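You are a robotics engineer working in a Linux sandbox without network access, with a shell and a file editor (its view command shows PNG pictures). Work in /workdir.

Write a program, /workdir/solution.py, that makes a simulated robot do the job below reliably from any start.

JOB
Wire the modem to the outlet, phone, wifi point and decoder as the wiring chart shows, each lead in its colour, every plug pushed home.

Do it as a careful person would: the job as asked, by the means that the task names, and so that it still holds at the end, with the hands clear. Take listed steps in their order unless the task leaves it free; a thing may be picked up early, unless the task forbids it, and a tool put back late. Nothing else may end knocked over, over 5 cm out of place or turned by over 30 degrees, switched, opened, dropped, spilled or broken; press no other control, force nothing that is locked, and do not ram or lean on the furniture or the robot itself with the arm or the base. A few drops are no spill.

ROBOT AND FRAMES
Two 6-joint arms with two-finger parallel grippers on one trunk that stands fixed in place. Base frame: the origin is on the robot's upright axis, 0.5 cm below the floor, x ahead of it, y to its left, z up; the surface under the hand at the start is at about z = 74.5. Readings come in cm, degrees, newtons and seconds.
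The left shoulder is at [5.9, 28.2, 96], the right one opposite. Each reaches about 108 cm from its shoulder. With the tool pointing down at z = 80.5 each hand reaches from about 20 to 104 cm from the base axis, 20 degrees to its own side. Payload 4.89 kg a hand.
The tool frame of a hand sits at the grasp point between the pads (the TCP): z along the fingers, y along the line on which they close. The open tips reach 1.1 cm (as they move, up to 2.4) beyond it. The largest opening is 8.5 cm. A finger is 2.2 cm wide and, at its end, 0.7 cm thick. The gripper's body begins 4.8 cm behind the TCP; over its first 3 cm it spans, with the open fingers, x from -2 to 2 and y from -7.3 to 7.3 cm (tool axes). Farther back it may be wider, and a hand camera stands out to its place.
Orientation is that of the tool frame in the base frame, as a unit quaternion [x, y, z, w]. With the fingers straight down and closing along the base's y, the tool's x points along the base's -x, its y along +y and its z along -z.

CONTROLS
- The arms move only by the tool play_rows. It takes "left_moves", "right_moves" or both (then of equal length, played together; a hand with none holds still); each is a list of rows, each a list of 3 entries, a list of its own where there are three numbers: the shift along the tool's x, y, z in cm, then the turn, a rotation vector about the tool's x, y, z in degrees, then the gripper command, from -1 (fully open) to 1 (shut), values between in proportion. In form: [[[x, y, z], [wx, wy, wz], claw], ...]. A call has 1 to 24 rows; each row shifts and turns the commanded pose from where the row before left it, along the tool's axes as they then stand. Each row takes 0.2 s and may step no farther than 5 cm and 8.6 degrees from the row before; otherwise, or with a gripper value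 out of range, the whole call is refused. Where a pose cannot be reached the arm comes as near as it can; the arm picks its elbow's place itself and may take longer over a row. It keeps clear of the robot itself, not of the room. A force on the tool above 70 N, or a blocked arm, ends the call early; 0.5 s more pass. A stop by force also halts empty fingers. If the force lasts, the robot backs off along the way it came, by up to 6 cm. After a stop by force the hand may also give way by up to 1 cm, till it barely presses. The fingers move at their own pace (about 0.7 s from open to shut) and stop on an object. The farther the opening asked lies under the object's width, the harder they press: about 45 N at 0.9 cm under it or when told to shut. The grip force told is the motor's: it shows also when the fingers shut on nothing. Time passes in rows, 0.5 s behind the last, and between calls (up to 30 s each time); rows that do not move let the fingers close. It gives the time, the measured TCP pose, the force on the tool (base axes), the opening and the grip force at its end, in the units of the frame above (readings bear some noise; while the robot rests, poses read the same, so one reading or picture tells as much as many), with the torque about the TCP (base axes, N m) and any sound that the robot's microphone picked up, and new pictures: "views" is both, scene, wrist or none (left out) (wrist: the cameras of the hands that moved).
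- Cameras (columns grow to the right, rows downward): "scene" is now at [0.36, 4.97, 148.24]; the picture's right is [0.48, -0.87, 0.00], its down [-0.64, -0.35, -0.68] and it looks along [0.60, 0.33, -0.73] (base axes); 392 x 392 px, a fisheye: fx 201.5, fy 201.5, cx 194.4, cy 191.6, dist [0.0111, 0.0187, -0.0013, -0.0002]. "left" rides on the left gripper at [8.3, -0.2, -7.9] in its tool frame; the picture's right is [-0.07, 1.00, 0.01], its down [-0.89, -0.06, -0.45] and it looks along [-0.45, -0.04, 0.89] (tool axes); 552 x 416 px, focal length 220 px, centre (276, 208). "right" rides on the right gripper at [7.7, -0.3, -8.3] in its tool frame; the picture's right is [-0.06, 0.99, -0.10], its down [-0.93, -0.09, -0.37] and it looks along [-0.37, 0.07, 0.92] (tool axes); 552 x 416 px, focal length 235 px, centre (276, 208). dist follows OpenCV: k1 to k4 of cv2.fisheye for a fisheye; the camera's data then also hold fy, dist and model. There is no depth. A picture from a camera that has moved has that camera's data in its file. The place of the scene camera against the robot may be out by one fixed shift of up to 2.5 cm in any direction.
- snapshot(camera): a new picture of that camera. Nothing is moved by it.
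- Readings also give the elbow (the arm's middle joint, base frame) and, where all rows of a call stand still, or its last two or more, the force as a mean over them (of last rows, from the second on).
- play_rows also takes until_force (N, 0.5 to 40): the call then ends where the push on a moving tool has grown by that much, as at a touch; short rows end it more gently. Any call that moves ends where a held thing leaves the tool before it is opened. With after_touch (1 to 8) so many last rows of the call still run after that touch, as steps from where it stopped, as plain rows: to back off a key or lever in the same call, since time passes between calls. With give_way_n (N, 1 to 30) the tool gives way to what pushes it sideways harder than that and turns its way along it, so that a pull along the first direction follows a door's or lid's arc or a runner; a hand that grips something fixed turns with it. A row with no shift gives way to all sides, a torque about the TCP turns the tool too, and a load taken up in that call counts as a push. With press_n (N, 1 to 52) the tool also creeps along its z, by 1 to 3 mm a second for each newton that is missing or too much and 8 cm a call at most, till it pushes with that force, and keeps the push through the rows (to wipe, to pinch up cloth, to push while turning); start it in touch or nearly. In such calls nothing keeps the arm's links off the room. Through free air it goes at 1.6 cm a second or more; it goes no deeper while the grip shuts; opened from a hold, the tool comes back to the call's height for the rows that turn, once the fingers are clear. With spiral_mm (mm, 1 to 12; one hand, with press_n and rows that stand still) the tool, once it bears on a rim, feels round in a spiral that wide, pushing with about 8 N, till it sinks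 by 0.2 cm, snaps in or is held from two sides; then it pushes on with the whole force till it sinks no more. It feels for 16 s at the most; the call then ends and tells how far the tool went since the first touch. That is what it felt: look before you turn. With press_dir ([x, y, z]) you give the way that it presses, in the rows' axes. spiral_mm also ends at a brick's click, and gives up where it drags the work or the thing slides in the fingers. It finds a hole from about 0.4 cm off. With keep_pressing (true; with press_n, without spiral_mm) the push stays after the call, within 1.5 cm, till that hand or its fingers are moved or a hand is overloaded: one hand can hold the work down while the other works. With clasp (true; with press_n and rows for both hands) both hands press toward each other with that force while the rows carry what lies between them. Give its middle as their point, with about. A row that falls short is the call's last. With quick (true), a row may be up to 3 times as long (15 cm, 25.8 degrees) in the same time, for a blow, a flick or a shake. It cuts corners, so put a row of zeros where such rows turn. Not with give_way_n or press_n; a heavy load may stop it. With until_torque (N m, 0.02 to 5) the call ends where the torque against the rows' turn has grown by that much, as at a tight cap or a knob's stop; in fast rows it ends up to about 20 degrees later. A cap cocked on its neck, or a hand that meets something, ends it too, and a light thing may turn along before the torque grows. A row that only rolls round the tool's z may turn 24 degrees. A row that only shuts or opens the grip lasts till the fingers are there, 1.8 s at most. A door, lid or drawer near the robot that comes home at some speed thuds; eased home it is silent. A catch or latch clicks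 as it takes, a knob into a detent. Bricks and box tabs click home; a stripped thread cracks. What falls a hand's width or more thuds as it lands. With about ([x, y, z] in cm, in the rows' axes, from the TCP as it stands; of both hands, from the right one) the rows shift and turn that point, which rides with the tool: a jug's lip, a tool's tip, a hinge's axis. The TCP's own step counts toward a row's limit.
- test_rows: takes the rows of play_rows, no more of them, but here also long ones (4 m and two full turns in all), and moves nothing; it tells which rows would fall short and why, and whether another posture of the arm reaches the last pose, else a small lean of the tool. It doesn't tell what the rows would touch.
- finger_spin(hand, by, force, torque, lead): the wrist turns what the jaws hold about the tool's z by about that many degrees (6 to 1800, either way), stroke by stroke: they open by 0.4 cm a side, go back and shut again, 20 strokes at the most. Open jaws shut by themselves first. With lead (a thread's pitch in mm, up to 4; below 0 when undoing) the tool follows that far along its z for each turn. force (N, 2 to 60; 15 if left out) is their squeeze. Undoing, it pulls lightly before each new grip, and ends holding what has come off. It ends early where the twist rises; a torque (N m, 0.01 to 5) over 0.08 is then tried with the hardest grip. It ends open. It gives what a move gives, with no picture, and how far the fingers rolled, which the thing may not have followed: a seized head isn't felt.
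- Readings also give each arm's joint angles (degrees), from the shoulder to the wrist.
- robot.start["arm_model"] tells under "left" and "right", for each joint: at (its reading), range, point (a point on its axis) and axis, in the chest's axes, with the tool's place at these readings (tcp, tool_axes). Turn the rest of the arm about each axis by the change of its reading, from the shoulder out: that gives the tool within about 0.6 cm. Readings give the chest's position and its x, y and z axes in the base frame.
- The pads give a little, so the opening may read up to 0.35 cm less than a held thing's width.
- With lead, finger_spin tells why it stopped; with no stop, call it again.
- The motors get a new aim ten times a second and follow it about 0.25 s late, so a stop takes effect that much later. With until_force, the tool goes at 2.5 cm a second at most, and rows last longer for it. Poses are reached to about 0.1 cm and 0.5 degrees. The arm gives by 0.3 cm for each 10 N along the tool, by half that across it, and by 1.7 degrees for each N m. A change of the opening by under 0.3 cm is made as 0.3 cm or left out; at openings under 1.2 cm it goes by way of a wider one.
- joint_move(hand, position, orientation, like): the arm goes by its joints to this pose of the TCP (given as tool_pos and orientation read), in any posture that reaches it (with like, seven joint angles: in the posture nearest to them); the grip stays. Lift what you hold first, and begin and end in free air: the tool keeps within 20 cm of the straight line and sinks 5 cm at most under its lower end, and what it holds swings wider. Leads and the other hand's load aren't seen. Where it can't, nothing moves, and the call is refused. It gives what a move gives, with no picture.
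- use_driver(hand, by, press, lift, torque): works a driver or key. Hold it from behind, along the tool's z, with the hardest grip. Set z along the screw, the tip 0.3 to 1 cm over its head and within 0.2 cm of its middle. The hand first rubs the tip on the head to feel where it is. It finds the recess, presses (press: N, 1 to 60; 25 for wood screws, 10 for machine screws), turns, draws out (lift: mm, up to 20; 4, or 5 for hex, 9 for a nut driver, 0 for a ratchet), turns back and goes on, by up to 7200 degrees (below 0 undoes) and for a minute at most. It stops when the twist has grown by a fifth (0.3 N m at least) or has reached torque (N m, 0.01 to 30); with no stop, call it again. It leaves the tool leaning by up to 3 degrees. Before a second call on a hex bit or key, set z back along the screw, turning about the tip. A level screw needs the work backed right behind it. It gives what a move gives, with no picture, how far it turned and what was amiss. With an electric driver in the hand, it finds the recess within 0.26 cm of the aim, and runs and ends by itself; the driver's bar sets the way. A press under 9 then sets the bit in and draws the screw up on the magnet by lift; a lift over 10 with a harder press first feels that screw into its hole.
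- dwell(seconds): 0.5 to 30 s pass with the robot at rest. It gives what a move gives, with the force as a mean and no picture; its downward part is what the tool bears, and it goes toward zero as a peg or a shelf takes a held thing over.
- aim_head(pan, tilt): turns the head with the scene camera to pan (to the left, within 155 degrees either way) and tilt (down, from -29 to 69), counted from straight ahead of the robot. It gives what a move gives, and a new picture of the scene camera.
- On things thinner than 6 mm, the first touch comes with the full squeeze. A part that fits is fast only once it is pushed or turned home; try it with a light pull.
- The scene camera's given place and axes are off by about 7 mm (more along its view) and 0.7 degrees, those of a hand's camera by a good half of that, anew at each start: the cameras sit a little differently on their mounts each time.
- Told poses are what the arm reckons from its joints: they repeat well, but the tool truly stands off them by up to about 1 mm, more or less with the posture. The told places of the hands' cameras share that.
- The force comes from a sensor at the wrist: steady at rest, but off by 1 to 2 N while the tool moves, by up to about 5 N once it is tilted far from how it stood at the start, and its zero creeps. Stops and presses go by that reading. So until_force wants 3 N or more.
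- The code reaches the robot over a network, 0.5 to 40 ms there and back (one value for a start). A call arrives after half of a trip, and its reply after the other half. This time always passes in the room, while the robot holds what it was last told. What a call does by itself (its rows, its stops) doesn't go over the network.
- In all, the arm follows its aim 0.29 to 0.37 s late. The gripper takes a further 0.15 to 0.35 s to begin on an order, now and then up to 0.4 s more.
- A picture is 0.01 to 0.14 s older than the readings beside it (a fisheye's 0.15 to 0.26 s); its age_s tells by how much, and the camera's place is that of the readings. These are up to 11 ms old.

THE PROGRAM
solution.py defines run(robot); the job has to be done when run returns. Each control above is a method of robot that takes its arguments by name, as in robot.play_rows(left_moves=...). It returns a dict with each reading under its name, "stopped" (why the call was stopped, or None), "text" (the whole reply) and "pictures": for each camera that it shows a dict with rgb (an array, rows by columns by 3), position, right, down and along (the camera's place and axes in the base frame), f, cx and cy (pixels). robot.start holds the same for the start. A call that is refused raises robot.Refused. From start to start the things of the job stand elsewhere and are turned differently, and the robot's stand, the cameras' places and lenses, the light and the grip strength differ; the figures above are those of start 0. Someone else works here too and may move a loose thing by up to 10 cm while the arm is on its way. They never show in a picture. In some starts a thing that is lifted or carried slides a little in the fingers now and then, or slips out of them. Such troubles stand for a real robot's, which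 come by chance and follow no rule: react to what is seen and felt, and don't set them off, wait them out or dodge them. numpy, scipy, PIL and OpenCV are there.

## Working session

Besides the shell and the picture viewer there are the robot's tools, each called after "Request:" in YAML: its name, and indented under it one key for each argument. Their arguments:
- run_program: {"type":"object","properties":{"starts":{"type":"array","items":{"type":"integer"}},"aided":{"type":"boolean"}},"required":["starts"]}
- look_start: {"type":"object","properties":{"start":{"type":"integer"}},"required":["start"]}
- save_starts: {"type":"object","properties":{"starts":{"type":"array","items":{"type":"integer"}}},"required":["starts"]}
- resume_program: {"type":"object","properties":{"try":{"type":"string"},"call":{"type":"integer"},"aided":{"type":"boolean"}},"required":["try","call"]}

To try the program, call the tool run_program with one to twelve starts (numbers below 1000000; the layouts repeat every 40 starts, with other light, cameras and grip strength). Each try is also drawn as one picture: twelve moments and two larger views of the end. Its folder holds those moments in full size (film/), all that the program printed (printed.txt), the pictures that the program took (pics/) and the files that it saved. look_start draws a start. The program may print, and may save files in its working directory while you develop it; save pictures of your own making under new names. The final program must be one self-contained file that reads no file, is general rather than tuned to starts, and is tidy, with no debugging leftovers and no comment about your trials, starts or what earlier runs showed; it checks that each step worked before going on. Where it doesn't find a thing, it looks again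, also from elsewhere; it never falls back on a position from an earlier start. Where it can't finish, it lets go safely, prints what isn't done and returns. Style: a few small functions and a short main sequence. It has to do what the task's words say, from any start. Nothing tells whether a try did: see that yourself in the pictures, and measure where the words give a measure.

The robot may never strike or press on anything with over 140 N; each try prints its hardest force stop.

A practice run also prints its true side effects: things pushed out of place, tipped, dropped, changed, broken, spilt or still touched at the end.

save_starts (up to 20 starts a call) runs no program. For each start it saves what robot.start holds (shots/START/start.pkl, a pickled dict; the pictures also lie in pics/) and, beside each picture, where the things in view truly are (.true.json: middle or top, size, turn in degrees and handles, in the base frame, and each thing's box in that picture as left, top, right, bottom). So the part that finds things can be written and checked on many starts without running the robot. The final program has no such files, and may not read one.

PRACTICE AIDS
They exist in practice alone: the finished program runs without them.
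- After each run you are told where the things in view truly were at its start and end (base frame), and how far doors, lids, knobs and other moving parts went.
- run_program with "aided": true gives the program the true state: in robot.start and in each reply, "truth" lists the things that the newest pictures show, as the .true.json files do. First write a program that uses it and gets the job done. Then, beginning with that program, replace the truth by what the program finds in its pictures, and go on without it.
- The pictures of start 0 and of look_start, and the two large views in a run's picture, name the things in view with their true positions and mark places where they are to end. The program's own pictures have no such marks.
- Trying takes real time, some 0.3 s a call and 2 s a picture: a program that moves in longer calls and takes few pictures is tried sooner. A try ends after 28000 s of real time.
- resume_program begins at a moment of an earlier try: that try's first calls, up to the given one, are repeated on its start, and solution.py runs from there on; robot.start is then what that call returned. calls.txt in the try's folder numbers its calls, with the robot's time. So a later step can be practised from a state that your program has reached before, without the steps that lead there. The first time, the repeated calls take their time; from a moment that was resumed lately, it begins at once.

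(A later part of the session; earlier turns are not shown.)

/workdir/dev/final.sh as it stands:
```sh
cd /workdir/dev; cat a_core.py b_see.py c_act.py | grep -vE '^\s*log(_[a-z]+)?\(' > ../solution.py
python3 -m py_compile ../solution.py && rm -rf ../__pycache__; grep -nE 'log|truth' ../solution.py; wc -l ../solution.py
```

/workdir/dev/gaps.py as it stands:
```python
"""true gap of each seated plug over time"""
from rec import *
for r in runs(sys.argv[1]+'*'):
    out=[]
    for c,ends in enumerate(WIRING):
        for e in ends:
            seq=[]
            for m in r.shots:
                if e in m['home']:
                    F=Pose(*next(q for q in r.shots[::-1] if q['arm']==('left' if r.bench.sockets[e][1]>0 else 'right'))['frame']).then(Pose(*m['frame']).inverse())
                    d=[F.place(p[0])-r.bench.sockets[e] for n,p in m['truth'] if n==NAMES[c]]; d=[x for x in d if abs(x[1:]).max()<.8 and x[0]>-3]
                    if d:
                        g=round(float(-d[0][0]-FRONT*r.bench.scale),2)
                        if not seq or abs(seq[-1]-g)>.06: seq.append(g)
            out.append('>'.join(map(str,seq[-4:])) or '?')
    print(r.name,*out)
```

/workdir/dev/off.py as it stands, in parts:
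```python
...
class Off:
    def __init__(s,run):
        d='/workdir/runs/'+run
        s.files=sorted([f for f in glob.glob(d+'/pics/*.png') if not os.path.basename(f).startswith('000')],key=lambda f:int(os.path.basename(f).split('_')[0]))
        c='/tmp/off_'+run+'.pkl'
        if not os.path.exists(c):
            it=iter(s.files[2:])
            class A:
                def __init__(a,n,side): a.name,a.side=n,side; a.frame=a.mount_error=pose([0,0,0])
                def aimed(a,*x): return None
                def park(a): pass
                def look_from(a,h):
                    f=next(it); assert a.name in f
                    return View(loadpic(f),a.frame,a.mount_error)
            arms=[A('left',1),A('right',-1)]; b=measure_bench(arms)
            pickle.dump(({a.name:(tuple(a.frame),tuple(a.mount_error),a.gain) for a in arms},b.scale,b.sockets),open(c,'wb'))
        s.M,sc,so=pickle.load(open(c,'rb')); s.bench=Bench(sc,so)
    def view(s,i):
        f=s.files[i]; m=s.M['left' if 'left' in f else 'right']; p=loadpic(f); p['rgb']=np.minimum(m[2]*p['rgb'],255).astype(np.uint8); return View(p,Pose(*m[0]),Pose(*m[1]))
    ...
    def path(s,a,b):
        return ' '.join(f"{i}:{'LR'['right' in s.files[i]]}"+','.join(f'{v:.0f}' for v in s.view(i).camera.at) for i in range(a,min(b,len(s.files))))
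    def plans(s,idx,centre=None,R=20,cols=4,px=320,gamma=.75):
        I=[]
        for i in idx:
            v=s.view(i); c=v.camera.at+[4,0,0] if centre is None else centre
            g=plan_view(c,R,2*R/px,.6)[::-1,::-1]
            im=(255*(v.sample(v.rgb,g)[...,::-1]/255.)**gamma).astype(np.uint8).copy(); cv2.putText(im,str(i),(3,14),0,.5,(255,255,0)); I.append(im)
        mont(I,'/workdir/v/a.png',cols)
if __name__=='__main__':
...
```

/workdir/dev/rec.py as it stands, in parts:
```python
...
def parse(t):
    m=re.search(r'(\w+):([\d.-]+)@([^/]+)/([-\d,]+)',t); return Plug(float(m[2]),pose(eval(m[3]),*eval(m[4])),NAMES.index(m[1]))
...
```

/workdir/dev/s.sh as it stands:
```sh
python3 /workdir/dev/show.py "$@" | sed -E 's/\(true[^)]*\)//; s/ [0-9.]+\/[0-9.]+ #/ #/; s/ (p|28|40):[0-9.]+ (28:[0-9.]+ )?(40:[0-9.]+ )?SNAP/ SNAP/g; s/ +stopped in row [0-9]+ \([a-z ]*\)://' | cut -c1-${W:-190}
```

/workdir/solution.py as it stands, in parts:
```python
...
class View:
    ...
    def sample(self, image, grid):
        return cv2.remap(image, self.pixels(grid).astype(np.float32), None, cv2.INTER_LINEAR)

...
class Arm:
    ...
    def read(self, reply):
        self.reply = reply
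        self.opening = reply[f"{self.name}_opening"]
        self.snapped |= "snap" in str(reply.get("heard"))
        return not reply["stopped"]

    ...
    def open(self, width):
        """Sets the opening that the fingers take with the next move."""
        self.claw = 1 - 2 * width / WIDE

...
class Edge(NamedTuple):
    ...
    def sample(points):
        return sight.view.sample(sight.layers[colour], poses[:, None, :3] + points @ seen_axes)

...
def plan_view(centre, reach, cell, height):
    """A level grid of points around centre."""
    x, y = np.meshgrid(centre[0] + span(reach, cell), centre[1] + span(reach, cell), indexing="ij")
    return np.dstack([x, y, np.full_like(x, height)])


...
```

Request:
run_program:
  starts: [1003,1035,1055,1023,1102,1038,1029,1071,1032,1042,1065,1046]
  aided: true

```text
start 1003: the program ran to its end; ended at 816 s after 363 calls; force stops 0; side effects: none; picture: runs/047_start1003/film.png
truly, at the start (base frame, cm): grey lead middle [66.8, -18.7, 74.2]; grey plug middle [63.3, -5.4, 74.5], turned 13.0 degrees; grey plug middle [66.9, -3.6, 74.5], turned 21.0 degrees; green lead middle [48.8, 22.6, 74.2]; green plug middle [54.1, 8.0, 74.5], turned -150.0 degrees; green plug middle [60.6, 14.2, 74.5], turned -143.0 degrees; blue lead middle [50.5, -14.2, 74.2]; blue plug middle [49.8, 1.0, 74.5], turned -7.0 degrees; blue plug middle [59.6, -1.9, 74.5], turned -28.0 degrees; yellow lead middle [63.6, 15.6, 74.6]; yellow plug middle [58.2, 2.4, 74.7], turned 173.0 degrees; yellow plug middle [63.5, 0.9, 74.5], turned -168.0 degrees
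truly, at the end (base frame, cm): grey lead middle [62.9, 17.8, 75.6]; grey plug middle [75.8, 31.5, 77.3], turned -92.0 degrees; grey plug middle [74.4, 1.9, 77.2], turned -94.0 degrees; green lead middle [61.1, 8.8, 75.3]; green plug middle [74.2, -2.0, 77.2], turned -94.0 degrees; green plug middle [75.2, 17.5, 77.2], turned -93.0 degrees; blue lead middle [61.9, -22.6, 75.5]; blue plug middle [72.0, -40.4, 77.3], turned -94.0 degrees; yellow lead middle [59.6, -15.5, 75.5]; yellow plug middle [72.9, -25.4, 77.2], turned -93.0 degrees
All eight plugs are home.
truly - tries 12

start 1035: the program ran to its end; ended at 761 s after 323 calls; force stops 0; side effects: none; picture: runs/047_start1035/film.png
truly, at the start (base frame, cm): grey lead middle [76.8, -26.3, 75.2]; grey plug middle [69.0, -13.7, 75.5], turned 30.0 degrees; grey plug middle [73.6, -12.1, 75.5], turned 29.0 degrees; green lead middle [68.3, 8.6, 75.2]; green plug middle [56.2, -0.2, 75.5], turned 142.0 degrees; green plug middle [69.0, -7.9, 75.5], turned -179.0 degrees; blue lead middle [49.7, -24.4, 75.4]; blue plug middle [56.3, -14.7, 75.5], turned -65.0 degrees; blue plug middle [57.8, -11.3, 75.6], turned -55.0 degrees; yellow lead middle [76.6, 8.0, 75.3]; yellow plug middle [78.7, -6.6, 75.5], turned -163.0 degrees; yellow plug middle [83.3, -5.0, 75.5], turned -163.0 degrees
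truly, at the end (base frame, cm): grey lead middle [74.7, 9.4, 76.4]; grey plug middle [88.9, 21.9, 78.3], turned -97.0 degrees; green lead middle [72.1, 0.5, 76.5]; green plug middle [87.0, 8.0, 78.3], turned -98.0 degrees; blue lead middle [72.6, -31.3, 76.9]; blue plug middle [78.7, -49.3, 78.3], turned -100.0 degrees; blue plug middle [83.7, -15.2, 78.3], turned -99.0 degrees; yellow lead middle [69.1, -24.8, 76.8]; yellow plug middle [80.9, -34.5, 78.2], turned 82.0 degrees; yellow plug middle [83.0, -19.2, 78.3], turned 83.0 degrees
All eight plugs are home.
truly - tries 9

start 1055: the program ran to its end; ended at 919 s after 383 calls; force stops 0; side effects: none; picture: runs/047_start1055/film.png
truly, at the start (base frame, cm): grey lead middle [87.3, -20.2, 75.1]; grey plug middle [76.6, -10.4, 75.4], turned 41.0 degrees; grey plug middle [85.0, -4.3, 75.4], turned 22.0 degrees; green lead middle [66.8, 12.4, 75.3]; green plug middle [59.9, -0.5, 75.5], turned 163.0 degrees; green plug middle [64.2, -2.0, 75.4], turned 157.0 degrees; blue lead middle [73.2, -23.8, 75.1]; blue plug middle [68.7, -10.0, 75.4], turned 9.0 degrees; blue plug middle [74.0, -8.9, 75.4], turned 3.0 degrees; yellow lead middle [65.5, 13.5, 75.3]; yellow plug middle [72.3, 0.5, 75.5], turned -145.0 degrees; yellow plug middle [76.3, 3.4, 75.4], turned -136.0 degrees
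truly, at the end (base frame, cm): grey lead middle [69.8, 19.3, 76.3]; grey plug middle [78.8, 35.8, 78.2], turned -77.0 degrees; grey plug middle [85.0, 7.1, 78.2], turned -79.0 degrees; green lead middle [71.8, 10.0, 76.8]; green plug middle [85.9, 3.1, 78.2], turned 101.0 degrees; green plug middle [81.8, 22.1, 78.2], turned 103.0 degrees; blue lead middle [81.8, -19.6, 76.7]; blue plug middle [93.9, -34.6, 78.2], turned -79.0 degrees; yellow lead middle [75.4, -15.0, 76.6]; yellow plug middle [90.8, -19.9, 78.2], turned -78.0 degrees
All eight plugs are home.
truly - tries 14

start 1023: the program ran to its end; ended at 823 s after 353 calls; force stops 0; side effects: none; picture: runs/047_start1023/film.png
truly, at the start (base frame, cm): grey lead middle [73.0, 19.3, 75.2]; grey plug middle [63.9, 25.7, 75.2], turned 68.0 degrees; grey plug middle [62.5, 28.8, 75.5], turned 3.0 degrees; green lead middle [58.0, 46.1, 74.9]; green plug middle [56.1, 31.5, 75.2], turned 180.0 degrees; green plug middle [60.3, 31.7, 75.2], turned -177.0 degrees; blue lead middle [76.8, 7.5, 74.8]; blue plug middle [64.7, 16.0, 75.2], turned 46.0 degrees; blue plug middle [67.8, 19.1, 75.2], turned 46.0 degrees; yellow lead middle [67.4, 41.9, 74.9]; yellow plug middle [76.0, 30.0, 75.2], turned -137.0 degrees; yellow plug middle [79.2, 33.1, 75.2], turned -134.0 degrees
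truly, at the end (base frame, cm): grey lead middle [70.2, 47.6, 76.9]; grey plug middle [74.2, 64.7, 77.9], turned -75.0 degrees; grey plug middle [81.8, 36.3, 77.9], turned -78.0 degrees; green lead middle [67.0, 38.8, 76.2]; green plug middle [82.8, 32.3, 77.9], turned -76.0 degrees; green plug middle [77.9, 51.2, 77.9], turned -75.0 degrees; blue lead middle [77.3, 8.7, 76.0]; blue plug middle [83.8, 28.4, 77.9], turned -74.0 degrees; yellow lead middle [73.2, 13.9, 76.2]; yellow plug middle [88.8, 9.6, 77.9], turned -75.0 degrees; yellow plug middle [84.9, 24.6, 77.9], turned -75.0 degrees
All eight plugs are home.
truly - tries 11

start 1102: the program ran to its end; ended at 885 s after 377 calls; force stops 0; side effects: none; picture: runs/047_start1102/film.png
truly, at the start (base frame, cm): grey lead middle [72.3, -18.6, 75.1]; grey plug middle [61.3, -4.3, 75.5], turned 29.0 degrees; grey plug middle [87.6, -8.7, 75.5], turned -50.0 degrees; green lead middle [57.9, 28.2, 75.1]; green plug middle [54.9, 13.4, 75.5], turned 178.0 degrees; green plug middle [60.1, 14.4, 75.5], turned 172.0 degrees; blue lead middle [56.0, -7.5, 75.3]; blue plug middle [62.5, 6.4, 75.5], turned -22.0 degrees; blue plug middle [59.9, 4.7, 75.5], turned -9.0 degrees; yellow lead middle [73.2, 16.7, 75.1]
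truly, at the end (base frame, cm): grey lead middle [72.8, 24.1, 76.7]; grey plug middle [82.3, 38.8, 78.2], turned 92.0 degrees; grey plug middle [82.7, 9.2, 78.2], turned 89.0 degrees; green lead middle [69.1, 15.0, 76.4]; green plug middle [82.8, 5.3, 78.2], turned -90.0 degrees; green plug middle [82.6, 24.8, 78.2], turned -89.0 degrees; blue lead middle [74.3, -16.0, 76.5]; blue plug middle [83.1, -33.1, 78.1], turned -90.0 degrees; blue plug middle [82.8, 1.4, 78.2], turned -89.0 degrees; yellow lead middle [69.0, -9.8, 76.4]; yellow plug middle [83.1, -18.2, 78.2], turned -90.0 degrees
All eight plugs are home.
truly - tries 11

start 1038: the program ran to its end; ended at 825 s after 340 calls; force stops 0; side effects: none; picture: runs/047_start1038/film.png
truly, at the start (base frame, cm): grey lead middle [61.2, -42.1, 74.2]; grey plug middle [67.8, -27.9, 74.6], turned -37.0 degrees; grey plug middle [71.6, -32.8, 74.6], turned -28.0 degrees; green lead middle [61.7, 3.6, 74.2]; green plug middle [55.8, -11.4, 74.6], turned 163.0 degrees; green plug middle [64.6, -10.1, 74.6], turned 171.0 degrees; blue lead middle [63.0, -33.9, 74.6]; blue plug middle [65.8, -20.9, 74.6], turned -26.0 degrees; blue plug middle [68.6, -19.7, 74.6], turned -20.0 degrees; yellow lead middle [71.7, 12.2, 74.2]; yellow plug middle [72.3, -3.8, 74.6], turned -174.0 degrees; yellow plug middle [78.7, 0.8, 74.6], turned -176.0 degrees
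truly, at the end (base frame, cm): grey lead middle [72.2, 5.2, 76.0]; grey plug middle [84.0, 17.9, 77.4], turned -100.0 degrees; green lead middle [66.4, -3.2, 75.5]; green plug middle [81.7, 4.1, 77.4], turned -99.0 degrees; blue lead middle [63.5, -33.6, 75.6]; blue plug middle [71.7, -53.0, 77.5], turned 80.0 degrees; blue plug middle [77.6, -19.2, 77.5], turned 82.0 degrees; yellow lead middle [61.8, -28.2, 75.5]; yellow plug middle [74.3, -38.3, 77.5], turned -100.0 degrees; yellow plug middle [76.9, -23.2, 77.4], turned -100.0 degrees
All eight plugs are home.
truly - tries 11

start 1029: the program ran to its end; ended at 980 s after 429 calls; force stops 0; side effects: none; picture: runs/047_start1029/film.png
truly, at the start (base frame, cm): grey lead middle [67.0, -20.9, 73.9]; grey plug middle [65.8, -6.2, 74.2], turned -12.0 degrees; grey plug middle [76.5, -8.1, 74.2], turned -27.0 degrees; green lead middle [66.7, 12.1, 74.0]; green plug middle [59.6, -0.6, 74.2], turned 160.0 degrees; green plug middle [63.7, -2.3, 74.2], turned 159.0 degrees; blue lead middle [47.0, -18.5, 73.9]; blue plug middle [52.9, -5.0, 74.2], turned -31.0 degrees; blue plug middle [57.8, -8.3, 74.2], turned -34.0 degrees; yellow lead middle [69.5, 14.4, 74.3]; yellow plug middle [73.5, -0.5, 74.3], turned -159.0 degrees; yellow plug middle [78.1, 3.6, 74.2], turned -167.0 degrees
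truly, at the end (base frame, cm): grey lead middle [73.2, 8.0, 75.7]; grey plug middle [86.5, 22.5, 77.0], turned -102.0 degrees; green lead middle [69.3, 2.9, 75.6]; green plug middle [83.4, 8.9, 77.0], turned -104.0 degrees; blue lead middle [63.4, -28.4, 75.2]; blue plug middle [70.5, -47.7, 77.0], turned -104.0 degrees; yellow lead middle [61.9, -22.5, 75.3]; yellow plug middle [73.9, -33.0, 77.0], turned -103.0 degrees; yellow plug middle [77.3, -18.0, 77.0], turned -103.0 degrees
All eight plugs are home.
truly - tries 14

start 1071: the program ran to its end; ended at 838 s after 342 calls; force stops 0; side effects: none; picture: runs/047_start1071/film.png
truly, at the start (base frame, cm): grey lead middle [79.4, -21.0, 74.9]; grey plug middle [68.5, -10.9, 75.3], turned 36.0 degrees; grey plug middle [75.1, -6.5, 75.3], turned 29.0 degrees; green lead middle [61.4, 3.3, 74.9]; green plug middle [57.0, -9.9, 75.3], turned 172.0 degrees; green plug middle [60.3, -11.8, 75.3], turned 175.0 degrees; blue lead middle [67.1, -27.5, 74.9]; blue plug middle [55.7, -16.3, 75.3], turned 37.0 degrees; blue plug middle [66.5, -12.8, 75.3], turned 32.0 degrees; yellow lead middle [77.9, 22.2, 74.9]; yellow plug middle [75.6, 8.8, 75.3], turned -171.0 degrees; yellow plug middle [81.0, 7.1, 75.3], turned -163.0 degrees
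truly, at the end (base frame, cm): grey lead middle [74.1, 9.0, 76.1]; grey plug middle [86.9, 24.0, 78.0], turned -89.0 degrees; green lead middle [72.7, 0.6, 76.2]; green plug middle [86.7, 10.0, 78.0], turned -91.0 degrees; blue lead middle [74.4, -30.1, 76.2]; blue plug middle [84.9, -47.9, 78.0], turned -92.0 degrees; yellow lead middle [71.7, -24.4, 76.2]; yellow plug middle [85.5, -32.9, 78.0], turned -92.0 degrees; yellow plug middle [85.9, -17.4, 78.0], turned -91.0 degrees
All eight plugs are home.
truly - tries 12

start 1032: the program ran to its end; ended at 921 s after 406 calls; force stops 0; side effects: none; picture: runs/047_start1032/film.png
truly, at the start (base frame, cm): grey lead middle [73.5, -12.0, 74.8]; grey plug middle [72.6, 2.1, 75.2], turned -13.0 degrees; grey plug middle [79.2, 2.1, 75.2], turned -29.0 degrees; green lead middle [63.3, 25.3, 74.8]; green plug middle [55.7, 12.1, 75.2], turned 161.0 degrees; green plug middle [60.9, 11.3, 75.2], turned 153.0 degrees; blue lead middle [48.3, -9.7, 74.8]; blue plug middle [54.9, 5.6, 75.2], turned -33.0 degrees; blue plug middle [62.6, -5.7, 75.2], turned -47.0 degrees; yellow lead middle [70.5, 12.3, 74.8]; yellow plug middle [65.8, -1.5, 75.2], turned 143.0 degrees; yellow plug middle [69.6, -2.1, 75.2], turned 167.0 degrees
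truly, at the end (base frame, cm): grey lead middle [73.0, 21.3, 76.3]; grey plug middle [88.3, 33.3, 78.0], turned -102.0 degrees; grey plug middle [82.1, 4.7, 78.0], turned -104.0 degrees; green lead middle [70.0, 13.6, 76.0]; green plug middle [81.2, 0.6, 78.0], turned -102.0 degrees; green plug middle [85.4, 19.6, 78.0], turned -102.0 degrees; blue lead middle [65.6, -17.8, 76.2]; blue plug middle [80.3, -3.4, 78.0], turned -102.0 degrees; blue plug middle [72.9, -37.0, 78.0], turned -103.0 degrees; yellow lead middle [65.1, -12.4, 76.3]; yellow plug middle [79.4, -7.4, 78.0], turned -102.0 degrees; yellow plug middle [76.2, -22.4, 78.0], turned -103.0 degrees
All eight plugs are home.
truly - tries 15

start 1042: the program ran to its end; ended at 913 s after 387 calls; force stops 0; side effects: none; picture: runs/047_start1042/film.png
truly, at the start (base frame, cm): grey lead middle [66.9, -28.3, 74.4]; grey plug middle [62.8, -13.4, 74.8], turned 0.0 degrees; grey plug middle [73.3, -14.4, 74.8], turned 4.0 degrees; green lead middle [61.8, 25.5, 74.5]; green plug middle [60.8, 10.3, 74.8], turned -172.0 degrees; green plug middle [65.6, 11.7, 74.8], turned -180.0 degrees; blue lead middle [46.7, -14.7, 74.4]; blue plug middle [54.1, -1.8, 74.8], turned -42.0 degrees; blue plug middle [57.4, -4.8, 74.8], turned -40.0 degrees; yellow lead middle [66.9, 14.9, 74.4]; yellow plug middle [60.6, 1.3, 74.8], turned 169.0 degrees; yellow plug middle [73.0, 0.4, 74.8], turned -149.0 degrees
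truly, at the end (base frame, cm): grey lead middle [67.3, 15.5, 75.9]; grey plug middle [80.8, 29.9, 77.7], turned -93.0 degrees; grey plug middle [78.9, 0.8, 77.7], turned -94.0 degrees; green lead middle [67.1, 8.0, 76.0]; green plug middle [79.9, 15.9, 77.7], turned -94.0 degrees; blue lead middle [68.4, -24.2, 75.9]; blue plug middle [76.0, -41.9, 77.7], turned -95.0 degrees; yellow lead middle [63.6, -17.5, 75.7]; yellow plug middle [77.0, -26.9, 77.6], turned -94.0 degrees
All eight plugs are home.
truly - tries 14

start 1065: the program ran to its end; ended at 1277 s after 508 calls; force stops 0; side effects: none; picture: runs/047_start1065/film.png
truly, at the start (base frame, cm): grey lead middle [72.5, -29.2, 74.1]; grey plug middle [81.2, -17.9, 74.3], turned -49.0 degrees; grey plug middle [78.0, -16.0, 74.2], turned -13.0 degrees; green lead middle [66.9, 12.4, 73.8]; green plug middle [60.8, -1.5, 74.2], turned 166.0 degrees; green plug middle [73.6, -2.2, 74.2], turned -173.0 degrees; blue lead middle [73.7, -25.8, 74.0]; blue plug middle [62.8, -15.6, 74.2], turned 39.0 degrees; blue plug middle [66.6, -13.1, 74.2], turned 40.0 degrees; yellow lead middle [71.5, 28.1, 73.8]; yellow plug middle [74.6, 13.4, 74.2], turned -175.0 degrees; yellow plug middle [79.8, 17.7, 74.2], turned 176.0 degrees
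truly, at the end (base frame, cm): grey lead middle [73.5, 18.4, 75.5]; grey plug middle [83.9, 5.2, 77.0], turned -87.0 degrees; grey plug middle [82.2, 34.4, 77.0], turned -87.0 degrees; green lead middle [71.9, 11.5, 75.2]; green plug middle [83.0, 20.4, 77.0], turned -87.0 degrees; green plug middle [84.1, 1.1, 77.0], turned -87.0 degrees; blue lead middle [76.8, -20.1, 75.3]; blue plug middle [86.3, -37.4, 77.0], turned -87.0 degrees; yellow lead middle [73.5, -18.7, 75.7]; yellow plug middle [85.5, -22.5, 77.0], turned -87.0 degrees
All eight plugs are home.
truly - tries 14

start 1046: the program ran to its end; ended at 1111 s after 466 calls; force stops 0; side effects: none; picture: runs/047_start1046/film.png
truly, at the start (base frame, cm): grey lead middle [76.1, -33.7, 73.8]; grey plug middle [75.3, -19.5, 74.2], turned 7.0 degrees; grey plug middle [78.0, -19.1, 74.2], turned -3.0 degrees; green lead middle [58.7, 12.2, 73.8]; green plug middle [55.8, -3.0, 74.2], turned 175.0 degrees; green plug middle [62.4, -1.5, 74.2], turned -179.0 degrees; blue lead middle [70.2, -14.1, 73.8]; blue plug middle [69.5, -1.0, 74.2], turned 26.0 degrees; blue plug middle [79.8, -2.9, 74.2], turned 3.0 degrees; yellow lead middle [62.4, 28.5, 73.9]; yellow plug middle [60.6, 13.6, 74.2], turned -173.0 degrees; yellow plug middle [68.7, 14.9, 74.2], turned -175.0 degrees
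truly, at the end (base frame, cm): grey lead middle [69.4, 21.9, 75.0]; grey plug middle [77.3, 35.7, 76.9], turned -87.0 degrees; grey plug middle [79.0, 6.2, 76.9], turned -87.0 degrees; green lead middle [66.4, 11.4, 75.2]; green plug middle [79.3, 2.2, 76.9], turned -87.0 degrees; blue lead middle [73.2, -19.1, 75.2]; blue plug middle [81.3, -36.2, 76.9], turned -88.0 degrees; yellow lead middle [72.9, -13.2, 75.0]; yellow plug middle [80.6, -21.2, 76.9], turned -87.0 degrees
All eight plugs are home.
truly - tries 17
```

```bash
cd /workdir/dev; python3 gaps.py 047; cd ..; for d in runs/047*; do echo "$(basename $d): stops $(grep -c 'carry stopped' $d/log.txt) again $(grep -c '  again' $d/log.txt) hooked $(grep -c hooked $d/log.txt) blocked $(grep -c '  blocked' $d/log.txt) short $(grep -c SHORT $d/log.txt)"; done; for s in 1046 1065 1032; do W=230 sh dev/s.sh 047_start$s | grep -E '!|FALSE'; done
```

```text
047_start1003 -0.01 -0.04 -0.02 0.02 -0.03 0.06 -0.04 0.02
047_start1023 0.08 0.1 0.13 0.04 0.06 -0.01 -0.04 -0.03
047_start1029 0.02 -0.02 0.02 0.05 0.01 -0.03 0.02 0.02
047_start1032 0.04 0.13 0.06 -0.0 0.05 -0.08 0.05 -0.05
047_start1035 0.06 0.01 -0.02 -0.02 0.06 0.02 0.17 0.05
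047_start1038 -0.04 0.1 -0.06 -0.02 -0.02 0.03 -0.03 -0.02
047_start1042 -0.03 -0.06 0.01 -0.05 0.05 0.11 0.07 0.02
047_start1046 0.08 -0.04 0.01 0.11 -0.09 -0.03 -0.06 -0.06
047_start1055 -0.03>0.07 0.04 0.03 -0.0 -0.02 0.01 0.01 -0.02
047_start1065 0.01 -0.01 0.15>0.05 -0.03 0.09 -0.06 0.01 -0.01
047_start1071 0.02 0.08 0.02 -0.02 0.13 0.2 0.1 0.07
047_start1102 -0.03>0.07 0.01 0.01 0.0 0.08 -0.02 0.02 -0.03
047_start1003: stops 0 again 0 hooked 0 blocked 0 short 0
047_start1023: stops 0 again 0 hooked 0 blocked 0 short 2
047_start1029: stops 0 again 0 hooked 0 blocked 0 short 0
047_start1032: stops 0 again 0 hooked 0 blocked 0 short 0
047_start1035: stops 0 again 0 hooked 0 blocked 0 short 0
047_start1038: stops 0 again 0 hooked 0 blocked 0 short 0
047_start1042: stops 0 again 0 hooked 0 blocked 0 short 0
047_start1046: stops 1 again 0 hooked 0 blocked 0 short 0
047_start1055: stops 0 again 0 hooked 0 blocked 1 short 0
047_start1065: stops 1 again 8 hooked 0 blocked 0 short 1
047_start1071: stops 0 again 0 hooked 0 blocked 1 short 0
047_start1102: stops 0 again 0 hooked 0 blocked 0 short 0
6 s3 phone l 1.17@-24.3,14.7,0.7/-112 body-slide #6 op1.4 !slid -1.6 0.7,0.0,-2.3/0,0,-15 -1.0,-0.1,-1.8/0,0,-15 shift -18.5,10.2,2.7/-88,0,15
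8 s1 PHONE l 1.13@-21.0,11.7,0.7/-113 body #8 op1.4 !stop -20.5,12.9,5.1[ 1  0 -1] op0.0 slip
9 s1 PHONE l 1.12@-20.7,11.4,0.7/-110 body-slide #9 op1.4 !slid 0.1 0.5,0.0,-2.3/0,0,-15 0.6,-0.1,-2.2/0,0,-15 SNAP
11 s1 wifi point r 1.09@-11.1,-2.3,0.7/92 cov0.16 body-slide #11 op1.43 !slid -1.3 0.6,-0.0,-2.2/0,0,-15 -0.5,-0.1,-1.9/0,0,-15 shift -17.9,-5.5,2.7/123,0,15
0 s1 aside l cord #0 op0.43 !SHORT -35.0,2.5,26.6/147,0,5 -35.2,1.3,33.5/149,-1,5 F[0 0 0] op0.4 !stop -35.2,1.3,33.5[0 0 0] op0.43 slip !eased 0.0
8 s2 phone l 0.81@-8.6,8.4,0.7/-89 cov0.16 body-slide #8 op1.48 !slid 0.8 0.5,0.0,-2.2/0,0,-15 0.5,0.0,-2.2/-1,0,-15 SNAP
2 s1 DSL l 1.05@-10.8,9.2,0.7/96 body-slide #2 op1.48 !slid -1.3 0.6,-0.0,-2.3/0,0,-15 -0.1,0.1,-2.2/0,0,-15 shift -13.8,15.4,2.7/102,0,15
11 s1 LAN 2 r 1.24@-36.7,-20.5,1.9/-103,30,4 body-slide #11 op1.48 !slid -2.8 0.7,0.0,-2.4/0,0,-30 -0.6,-0.0,-2.8/-1,-1,-30 shift -29.4,-20.8,2.4/-75,0,30
12 s1 LAN 2 r 1.29@-29.7,-21.7,1.3/-79,6,2 body-slide #12 op1.48 !slid -2.2 0.5,-0.0,-2.1/0,0,-13 -1.5,0.0,-1.9/0,0,-20 shift -23.5,-24.5,2.7/-62,0,13
```

```bash
cd /workdir && sh dev/final.sh && cp solution.py dev/final_048.py && awk 'length>120' solution.py | wc -l && grep -nE 'open\(["a-z]*\.|pickle|imwrite' solution.py | grep -v 'arm.open\|helper.open'; python3 - <<'EOF'
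import ast,re
s=open('/workdir/solution.py').read(); t=ast.parse(s)
names=[n.name for n in ast.walk(t) if isinstance(n,(ast.FunctionDef,ast.ClassDef))]+[x.id for n in t.body if isinstance(n,ast.Assign) for g in n.targets for x in ast.walk(g) if isinstance(x,ast.Name)]
print('unused',[n for n in names if len(re.findall(r'\b'+n+r'\b',s))<2])
EOF
tail -62 solution.py
```

```text
1214 ../solution.py
0
unused ['run']
    if not (plain and handle(arms, arm, bench, sights, plug, socket, failed)):
        doubted.append(rough.pose.at)
        return False
    if socket in bench.home:
        failed.clear()
    return True


def wire(arms, bench, colour):
    """Plugs in both ends of a lead."""
    doubted, failed = [], []
    for _ in range(12):
        sockets = [name for name in WIRING[colour] if name not in bench.home]
        if sockets and not try_plug(arms, bench, colour, sockets, doubted, failed) and len(sockets) == 1:
            draw_out(arms, bench, colour, sockets[0], failed)


def all_home(arms, bench):
    """Goes over the sockets. True if each holds its plug."""
    tugged = any(arm.tugged for arm in arms)
    for arm in arms:
        arm.tugged = False
    for socket in sorted(bench.sockets, key=lambda name: bench.sockets[name][1]):
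        secure(arms, bench, [socket in ends for ends in WIRING].index(True), socket, tugged)
    return len(bench.home) == len(bench.sockets)


def check_and_mend(arms, bench):
    """Checks every socket, plugs in what is missing and checks again."""
    for _ in range(2):
        if all_home(arms, bench):
            return
        for colour in range(len(WIRING)):
            wire(arms, bench, colour)
    all_home(arms, bench)


def withdraw(arm):
    """Sets down what the hand may still hold and takes it gently out of the way."""
    with contextlib.suppress(GiveUp, arm.robot.Refused):
        if arm.claw == 1:
            arm.go(lowered(arm.hand), until_force=5)
            let_go(arm)
        arm.park(until_force=7)


def run(robot):
    arms, home = [Arm(robot, "left", 1), Arm(robot, "right", -1)], set()
    try:
        bench = measure_bench(arms)
        home = bench.home
        for colour in range(len(WIRING)):
            for later in range(len(WIRING) - 1, colour, -1):
                set_aside(arms, bench, later)
            wire(arms, bench, colour)
        check_and_mend(arms, bench)
    except (GiveUp, robot.Refused) as reason:
        print("Stopped:", reason)
    for arm in arms:
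        withdraw(arm)
    missing = [socket for ends in WIRING for socket in ends if socket not in home]
    print("Not plugged in: " + ", ".join(missing) if missing else "All eight plugs are home.")
```

Request:
run_program:
  starts: [173,174,175,176,177,178,179,180,181,182,183,184]

```text
start 173: the program ran to its end; ended at 939 s after 385 calls; force stops 0; side effects: none; picture: runs/048_start173/film.png
truly, at the start (base frame, cm): grey lead middle [62.7, -30.8, 73.5]; grey plug middle [69.2, -17.0, 73.7], turned -36.0 degrees; grey plug middle [73.7, -21.5, 73.7], turned -31.0 degrees; green lead middle [58.5, 26.3, 73.3]; green plug middle [59.1, 11.0, 73.7], turned -165.0 degrees; green plug middle [62.5, 13.3, 73.7], turned 179.0 degrees; blue lead middle [62.1, -17.2, 73.3]; blue plug middle [54.4, -4.7, 73.7], turned 31.0 degrees; blue plug middle [59.1, -3.1, 73.7], turned 20.0 degrees; yellow lead middle [74.1, 2.4, 73.3]; yellow plug middle [63.0, -6.3, 73.7], turned 143.0 degrees; yellow plug middle [67.4, -11.6, 73.7], turned 138.0 degrees
truly, at the end (base frame, cm): grey lead middle [69.1, 17.5, 75.1]; grey plug middle [83.5, 30.2, 76.4], turned -99.0 degrees; grey plug middle [78.6, 1.2, 76.4], turned -101.0 degrees; green lead middle [66.3, 9.8, 74.5]; green plug middle [77.9, -2.8, 76.4], turned -100.0 degrees; green plug middle [81.2, 16.4, 76.4], turned -100.0 degrees; blue lead middle [63.6, -21.9, 74.6]; blue plug middle [77.3, -6.7, 76.4], turned -99.0 degrees; blue plug middle [71.3, -40.7, 76.4], turned -100.0 degrees; yellow lead middle [66.6, -15.7, 74.7]; yellow plug middle [73.9, -25.9, 76.4], turned -100.0 degrees; yellow plug middle [76.6, -10.6, 76.4], turned -100.0 degrees
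All eight plugs are home.

start 174: the program ran to its end; ended at 833 s after 337 calls; force stops 0; side effects: none; picture: runs/048_start174/film.png
truly, at the start (base frame, cm): grey lead middle [75.0, -39.1, 74.2]; grey plug middle [71.9, -25.2, 74.5], turned -7.0 degrees; grey plug middle [81.4, -24.4, 74.5], turned -18.0 degrees; green lead middle [70.0, 3.1, 74.2]; green plug middle [69.5, -10.4, 74.5], turned -167.0 degrees; green plug middle [74.3, -11.6, 74.5], turned -172.0 degrees; blue lead middle [63.9, -40.1, 74.2]; blue plug middle [59.2, -26.7, 74.5], turned -2.0 degrees; blue plug middle [63.1, -25.3, 74.5], turned 20.0 degrees; yellow lead middle [74.4, 15.2, 74.2]; yellow plug middle [72.8, 0.7, 74.5], turned -178.0 degrees; yellow plug middle [77.2, 0.8, 74.5], turned -178.0 degrees
truly, at the end (base frame, cm): grey lead middle [74.6, 6.9, 75.4]; grey plug middle [88.8, 19.9, 77.3], turned -97.0 degrees; green lead middle [72.0, -1.8, 75.5]; green plug middle [87.0, 6.0, 77.2], turned -98.0 degrees; blue lead middle [70.4, -32.9, 75.4]; blue plug middle [83.8, -17.3, 77.2], turned -97.0 degrees; blue plug middle [79.0, -51.4, 77.2], turned -98.0 degrees; yellow lead middle [68.4, -26.6, 75.5]; yellow plug middle [81.1, -36.6, 77.2], turned -98.0 degrees; yellow plug middle [83.3, -21.2, 77.2], turned -98.0 degrees
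All eight plugs are home.

start 175: the program ran to its end; ended at 883 s after 364 calls; force stops 0; side effects: none; picture: runs/048_start175/film.png
truly, at the start (base frame, cm): grey lead middle [87.3, -20.2, 75.1]; grey plug middle [76.6, -10.4, 75.4], turned 41.0 degrees; grey plug middle [85.0, -4.3, 75.4], turned 22.0 degrees; green lead middle [66.8, 12.4, 75.3]; green plug middle [59.9, -0.5, 75.5], turned 163.0 degrees; green plug middle [64.2, -2.0, 75.4], turned 157.0 degrees; blue lead middle [73.2, -23.8, 75.1]; blue plug middle [68.7, -10.0, 75.4], turned 9.0 degrees; blue plug middle [74.0, -8.9, 75.4], turned 3.0 degrees; yellow lead middle [65.5, 13.5, 75.3]; yellow plug middle [72.3, 0.5, 75.5], turned -145.0 degrees; yellow plug middle [76.3, 3.4, 75.4], turned -136.0 degrees
truly, at the end (base frame, cm): grey lead middle [69.8, 19.2, 76.3]; grey plug middle [78.8, 35.8, 78.2], turned -77.0 degrees; grey plug middle [85.1, 7.1, 78.2], turned -78.0 degrees; green lead middle [70.4, 9.8, 76.4]; green plug middle [81.8, 22.1, 78.2], turned -78.0 degrees; blue lead middle [81.8, -19.7, 76.7]; blue plug middle [93.9, -34.6, 78.2], turned -79.0 degrees; yellow lead middle [75.4, -15.0, 76.5]; yellow plug middle [90.8, -19.9, 78.2], turned -78.0 degrees
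All eight plugs are home.

start 176: the program ran to its end; ended at 1479 s after 614 calls; force stops 0; side effects: none; picture: runs/048_start176/film.png
truly, at the start (base frame, cm): grey lead middle [61.5, -10.9, 75.1]; grey plug middle [67.2, 2.4, 75.3], turned -30.0 degrees; grey plug middle [70.0, 1.0, 75.3], turned -27.0 degrees; green lead middle [55.2, 35.6, 75.0]; green plug middle [47.9, 22.5, 75.3], turned 155.0 degrees; green plug middle [57.9, 20.7, 75.3], turned -161.0 degrees; blue lead middle [61.6, -12.1, 75.2]; blue plug middle [55.8, 1.3, 75.3], turned 15.0 degrees; blue plug middle [60.0, 2.4, 75.4], turned 16.0 degrees; yellow lead middle [63.8, 26.0, 75.1]; yellow plug middle [60.4, 11.8, 75.3], turned 177.0 degrees; yellow plug middle [63.7, 12.2, 75.3], turned -166.0 degrees
truly, at the end (base frame, cm): grey lead middle [60.6, 35.4, 76.5]; grey plug middle [70.6, 52.9, 78.0], turned -82.0 degrees; grey plug middle [75.0, 23.7, 78.0], turned -82.0 degrees; green lead middle [60.7, 28.1, 76.0]; green plug middle [75.6, 19.8, 78.0], turned -82.0 degrees; green plug middle [72.7, 39.1, 78.0], turned -82.0 degrees; blue lead middle [67.4, -3.0, 76.3]; blue plug middle [76.1, 15.9, 78.0], turned -82.0 degrees; blue plug middle [81.0, -18.3, 78.0], turned -82.0 degrees; yellow lead middle [64.1, 4.1, 76.1]; yellow plug middle [76.7, 11.9, 78.0], turned -82.0 degrees
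All eight plugs are home.

start 177: the program ran to its end; ended at 784 s after 326 calls; force stops 0; side effects: none; picture: runs/048_start177/film.png
truly, at the start (base frame, cm): grey lead middle [70.9, -9.8, 73.5]; grey plug middle [63.3, 2.9, 73.9], turned 20.0 degrees; grey plug middle [70.9, 5.4, 73.9], turned 10.0 degrees; green lead middle [56.5, 24.5, 73.6]; green plug middle [58.3, 11.0, 73.9], turned -174.0 degrees; green plug middle [64.7, 11.4, 73.9], turned -134.0 degrees; blue lead middle [61.5, -15.9, 73.5]; blue plug middle [56.7, -2.0, 73.9], turned 11.0 degrees; blue plug middle [61.0, -1.2, 73.9], turned 11.0 degrees; yellow lead middle [59.3, 32.0, 73.6]; yellow plug middle [59.9, 17.3, 73.9], turned -173.0 degrees; yellow plug middle [64.7, 18.2, 73.9], turned -162.0 degrees
truly, at the end (base frame, cm): grey lead middle [66.0, 34.0, 76.6]; grey plug middle [72.5, 48.5, 76.8], turned -83.0 degrees; grey plug middle [75.8, 19.4, 76.8], turned -86.0 degrees; green lead middle [64.5, 27.9, 76.5]; green plug middle [76.3, 15.2, 76.7], turned 96.0 degrees; green plug middle [74.0, 34.5, 76.8], turned -81.0 degrees; blue lead middle [67.4, -7.2, 74.9]; blue plug middle [76.7, 11.2, 76.8], turned -83.0 degrees; blue plug middle [80.5, -23.0, 76.8], turned -84.0 degrees; yellow lead middle [64.0, -1.7, 74.9]; yellow plug middle [77.2, 7.0, 76.8], turned -84.0 degrees
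All eight plugs are home.

start 178: the program ran to its end; ended at 747 s after 319 calls; force stops 0; side effects: none; picture: runs/048_start178/film.png
truly, at the start (base frame, cm): grey lead middle [81.1, 7.1, 74.1]; grey plug middle [72.4, 18.1, 74.5], turned 43.0 degrees; grey plug middle [75.6, 21.1, 74.5], turned 43.0 degrees; green lead middle [45.4, 46.0, 74.1]; green plug middle [49.5, 31.6, 74.5], turned -157.0 degrees; green plug middle [57.0, 36.2, 74.5], turned -135.0 degrees; blue lead middle [71.5, -10.5, 74.2]; blue plug middle [70.7, 4.4, 74.6], turned 3.0 degrees; blue plug middle [68.5, 3.1, 74.5], turned 17.0 degrees; yellow lead middle [68.9, 38.5, 74.1]; yellow plug middle [59.9, 26.4, 74.5], turned 146.0 degrees; yellow plug middle [67.5, 23.7, 74.5], turned 157.0 degrees
truly, at the end (base frame, cm): grey lead middle [62.4, 40.0, 75.5]; grey plug middle [70.8, 56.8, 77.3], turned -75.0 degrees; grey plug middle [78.2, 28.5, 77.3], turned -76.0 degrees; green lead middle [63.4, 31.1, 75.3]; green plug middle [79.2, 24.5, 77.4], turned -76.0 degrees; blue lead middle [76.3, 1.5, 75.7]; blue plug middle [88.8, -12.9, 77.4], turned -76.0 degrees; blue plug middle [80.3, 20.4, 77.4], turned -75.0 degrees; yellow lead middle [75.6, 11.1, 75.8]; yellow plug middle [81.3, 16.5, 77.4], turned -75.0 degrees
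All eight plugs are home.

start 179: the program ran to its end; ended at 789 s after 320 calls; force stops 0; side effects: none; picture: runs/048_start179/film.png
truly, at the start (base frame, cm): grey lead middle [69.2, -47.4, 74.3]; grey plug middle [67.3, -33.5, 74.7], turned 31.0 degrees; grey plug middle [73.6, -33.3, 74.7], turned 1.0 degrees; green lead middle [75.1, -9.8, 74.4]; green plug middle [76.0, -22.4, 74.7], turned 170.0 degrees; green plug middle [78.3, -24.0, 74.7], turned 156.0 degrees; blue lead middle [60.0, -28.6, 74.3]; blue plug middle [63.1, -14.3, 74.7], turned -16.0 degrees; blue plug middle [67.1, -15.6, 74.7], turned -24.0 degrees; yellow lead middle [75.2, -2.1, 74.6]; yellow plug middle [72.8, -17.6, 74.8], turned 175.0 degrees; yellow plug middle [86.4, -12.9, 74.7], turned -136.0 degrees
truly, at the end (base frame, cm): grey lead middle [76.2, -0.3, 75.5]; grey plug middle [90.8, 11.0, 77.5], turned -100.0 degrees; grey plug middle [85.4, -17.7, 77.5], turned -101.0 degrees; green lead middle [73.9, -12.6, 75.9]; green plug middle [84.6, -21.7, 77.5], turned -102.0 degrees; blue lead middle [71.9, -41.2, 76.0]; blue plug middle [77.3, -59.6, 77.5], turned -102.0 degrees; blue plug middle [83.8, -25.8, 77.5], turned -100.0 degrees; yellow lead middle [67.8, -34.6, 75.8]; yellow plug middle [80.2, -44.9, 77.5], turned -101.0 degrees; yellow plug middle [83.0, -29.8, 77.5], turned -101.0 degrees
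All eight plugs are home.

start 180: the program ran to its end; ended at 904 s after 367 calls; force stops 0; side effects: none; picture: runs/048_start180/film.png
truly, at the start (base frame, cm): grey lead middle [54.3, -26.4, 74.1]; grey plug middle [65.0, -13.6, 74.3], turned -61.0 degrees; grey plug middle [70.1, -28.8, 74.3], turned -77.0 degrees; green lead middle [60.3, 1.2, 74.1]; green plug middle [67.9, -7.6, 74.3], turned 172.0 degrees; green plug middle [65.8, -9.3, 74.4], turned 159.0 degrees; blue lead middle [59.2, -19.2, 73.9]; blue plug middle [55.0, -5.1, 74.3], turned 8.0 degrees; blue plug middle [59.1, -4.5, 74.3], turned 11.0 degrees; yellow lead middle [61.9, 13.1, 73.9]; yellow plug middle [63.6, -1.9, 74.3], turned -156.0 degrees; yellow plug middle [69.5, 0.7, 74.3], turned -165.0 degrees
truly, at the end (base frame, cm): grey lead middle [67.0, 15.1, 75.9]; grey plug middle [75.0, 29.9, 77.1], turned -85.0 degrees; grey plug middle [76.2, 0.7, 77.1], turned -89.0 degrees; green lead middle [65.7, 5.5, 75.5]; green plug middle [76.3, -3.4, 77.1], turned -90.0 degrees; blue lead middle [65.9, -25.1, 75.3]; blue plug middle [77.7, -41.9, 77.1], turned -88.0 degrees; yellow lead middle [62.9, -19.5, 75.3]; yellow plug middle [77.2, -26.9, 77.1], turned -88.0 degrees
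All eight plugs are home.

start 181: the program ran to its end; ended at 806 s after 334 calls; force stops 0; side effects: none; picture: runs/048_start181/film.png
truly, at the start (base frame, cm): grey lead middle [67.6, 0.7, 74.5]; grey plug middle [72.7, 13.3, 74.4], turned -30.0 degrees; grey plug middle [74.7, 13.9, 74.4], turned -21.0 degrees; green lead middle [49.6, 38.6, 74.0]; green plug middle [51.9, 24.1, 74.4], turned -162.0 degrees; green plug middle [58.6, 26.5, 74.4], turned -143.0 degrees; blue lead middle [75.1, -4.7, 74.0]; blue plug middle [62.8, 3.4, 74.4], turned 48.0 degrees; blue plug middle [65.8, 6.7, 74.4], turned 48.0 degrees; yellow lead middle [59.2, 45.8, 74.0]; yellow plug middle [63.1, 31.5, 74.4], turned -153.0 degrees; yellow plug middle [69.7, 35.0, 74.4], turned -141.0 degrees
truly, at the end (base frame, cm): grey lead middle [61.6, 43.2, 76.2]; grey plug middle [76.6, 32.6, 77.2], turned 103.0 degrees; grey plug middle [69.5, 61.0, 77.2], turned -75.0 degrees; green lead middle [61.9, 35.0, 75.5]; green plug middle [77.6, 28.6, 77.2], turned -76.0 degrees; green plug middle [72.9, 47.5, 77.3], turned -75.0 degrees; blue lead middle [71.8, 5.2, 75.4]; blue plug middle [78.6, 24.6, 77.3], turned -76.0 degrees; yellow lead middle [67.7, 10.0, 75.4]; yellow plug middle [83.3, 5.8, 77.2], turned -76.0 degrees; yellow plug middle [79.6, 20.7, 77.2], turned -76.0 degrees
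All eight plugs are home.

start 182: the program ran to its end; ended at 905 s after 363 calls; force stops 0; side effects: none; picture: runs/048_start182/film.png
truly, at the start (base frame, cm): grey lead middle [72.3, -18.6, 75.1]; grey plug middle [61.3, -4.3, 75.5], turned 29.0 degrees; grey plug middle [87.6, -8.7, 75.5], turned -50.0 degrees; green lead middle [57.9, 28.2, 75.1]; green plug middle [54.9, 13.4, 75.5], turned 178.0 degrees; green plug middle [60.1, 14.4, 75.5], turned 172.0 degrees; blue lead middle [56.0, -7.5, 75.3]; blue plug middle [62.5, 6.4, 75.5], turned -22.0 degrees; blue plug middle [59.9, 4.7, 75.5], turned -9.0 degrees; yellow lead middle [73.2, 16.7, 75.1]; yellow plug middle [78.4, 3.1, 75.5], turned -146.0 degrees; yellow plug middle [81.9, 5.1, 75.5], turned -151.0 degrees
truly, at the end (base frame, cm): grey lead middle [72.3, 23.9, 76.8]; grey plug middle [82.3, 38.8, 78.2], turned 91.0 degrees; green lead middle [69.0, 15.1, 76.5]; green plug middle [82.6, 24.8, 78.2], turned -89.0 degrees; blue lead middle [74.3, -16.0, 76.5]; blue plug middle [83.1, -33.1, 78.1], turned -90.0 degrees; yellow lead middle [69.0, -9.9, 76.4]; yellow plug middle [83.1, -18.2, 78.1], turned -89.0 degrees
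All eight plugs are home.

start 183: the program ran to its end; ended at 814 s after 342 calls; force stops 0; side effects: none; picture: runs/048_start183/film.png
truly, at the start (base frame, cm): grey lead middle [73.0, 19.3, 75.2]; grey plug middle [63.9, 25.7, 75.2], turned 68.0 degrees; grey plug middle [62.5, 28.8, 75.5], turned 3.0 degrees; green lead middle [58.0, 46.1, 74.9]; green plug middle [56.1, 31.5, 75.2], turned 180.0 degrees; green plug middle [60.3, 31.7, 75.2], turned -177.0 degrees; blue lead middle [76.8, 7.5, 74.8]; blue plug middle [64.7, 16.0, 75.2], turned 46.0 degrees; blue plug middle [67.8, 19.1, 75.2], turned 46.0 degrees; yellow lead middle [67.4, 41.9, 74.9]; yellow plug middle [76.0, 30.0, 75.2], turned -137.0 degrees; yellow plug middle [79.2, 33.1, 75.2], turned -134.0 degrees
truly, at the end (base frame, cm): grey lead middle [70.2, 47.6, 76.9]; grey plug middle [74.2, 64.7, 77.9], turned -75.0 degrees; grey plug middle [81.8, 36.3, 77.9], turned -77.0 degrees; green lead middle [67.0, 38.7, 76.2]; green plug middle [82.8, 32.3, 77.9], turned -76.0 degrees; green plug middle [77.9, 51.2, 77.9], turned -76.0 degrees; blue lead middle [77.3, 8.8, 76.0]; blue plug middle [83.8, 28.4, 77.9], turned -75.0 degrees; yellow lead middle [73.1, 13.9, 76.1]; yellow plug middle [84.9, 24.6, 77.9], turned -75.0 degrees
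All eight plugs are home.

start 184: the program ran to its end; ended at 858 s after 368 calls; force stops 0; side effects: none; picture: runs/048_start184/film.png
truly, at the start (base frame, cm): grey lead middle [76.6, -34.4, 73.6]; grey plug middle [69.6, -21.4, 74.0], turned 34.0 degrees; grey plug middle [77.1, -20.4, 74.0], turned 44.0 degrees; green lead middle [67.1, 10.8, 73.8]; green plug middle [55.0, 2.3, 74.0], turned 122.0 degrees; green plug middle [59.9, -2.0, 74.0], turned 146.0 degrees; blue lead middle [53.8, -40.6, 73.6]; blue plug middle [55.6, -25.8, 74.0], turned -21.0 degrees; blue plug middle [62.9, -28.6, 74.0], turned -25.0 degrees; yellow lead middle [68.5, -0.4, 73.6]; yellow plug middle [66.9, -14.4, 74.0], turned -178.0 degrees; yellow plug middle [69.1, -15.3, 74.0], turned 175.0 degrees
truly, at the end (base frame, cm): grey lead middle [68.8, 10.1, 74.9]; grey plug middle [81.5, 23.4, 76.7], turned -92.0 degrees; green lead middle [68.4, 0.3, 75.0]; green plug middle [81.0, 9.4, 76.7], turned -92.0 degrees; blue lead middle [68.1, -30.8, 75.0]; blue plug middle [80.1, -14.0, 76.7], turned -92.0 degrees; blue plug middle [78.5, -48.5, 76.7], turned -93.0 degrees; yellow lead middle [65.5, -24.8, 75.2]; yellow plug middle [79.9, -18.0, 76.7], turned 88.0 degrees; yellow plug middle [79.2, -33.5, 76.7], turned 87.0 degrees
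All eight plugs are home.
```

```bash
cd /workdir/dev && cat > t46.py <<'EOF'
"""the chart and the last look at each of the eight sockets, one run per row"""
from off import *
I=[]
for d in sorted(glob.glob('/workdir/runs/'+sys.argv[1]+'_*')):
    o=Off(os.path.basename(d)); n=len(o.files); V=[o.view(i) for i in range(n-32,n)]; row=[]
    y,z=np.meshgrid(np.linspace(26,-26,260),np.linspace(40,5,123)); g=np.dstack([0*y+18,y,z])
    v=o.view(2); row.append(v.sample(v.rgb,g)[...,::-1].copy()); cv2.putText(row[0],d[-3:],(2,118),0,.45,(255,255,0))
    for name,m in sorted(o.bench.sockets.items(),key=lambda a:-a[1][1]):
        a=[a for a,b in zip(V[::2],V[1::2]) if abs((.2*a.camera.at+.8*b.camera.at-m)[1])<1][-1]
        row.append((255*(a.sample(a.rgb,plan_view(m+[.5,0,0],5.2,.085,m[2])[::-1,::-1])[...,::-1]/255.)**.8).astype(np.uint8))
    I.append(np.hstack(row))
cv2.imwrite('/workdir/v/a.png',np.vstack(I))
EOF
python3 t46.py 048; diff ../solution.py final_048.py && echo unchanged
```

```text
unchanged
```

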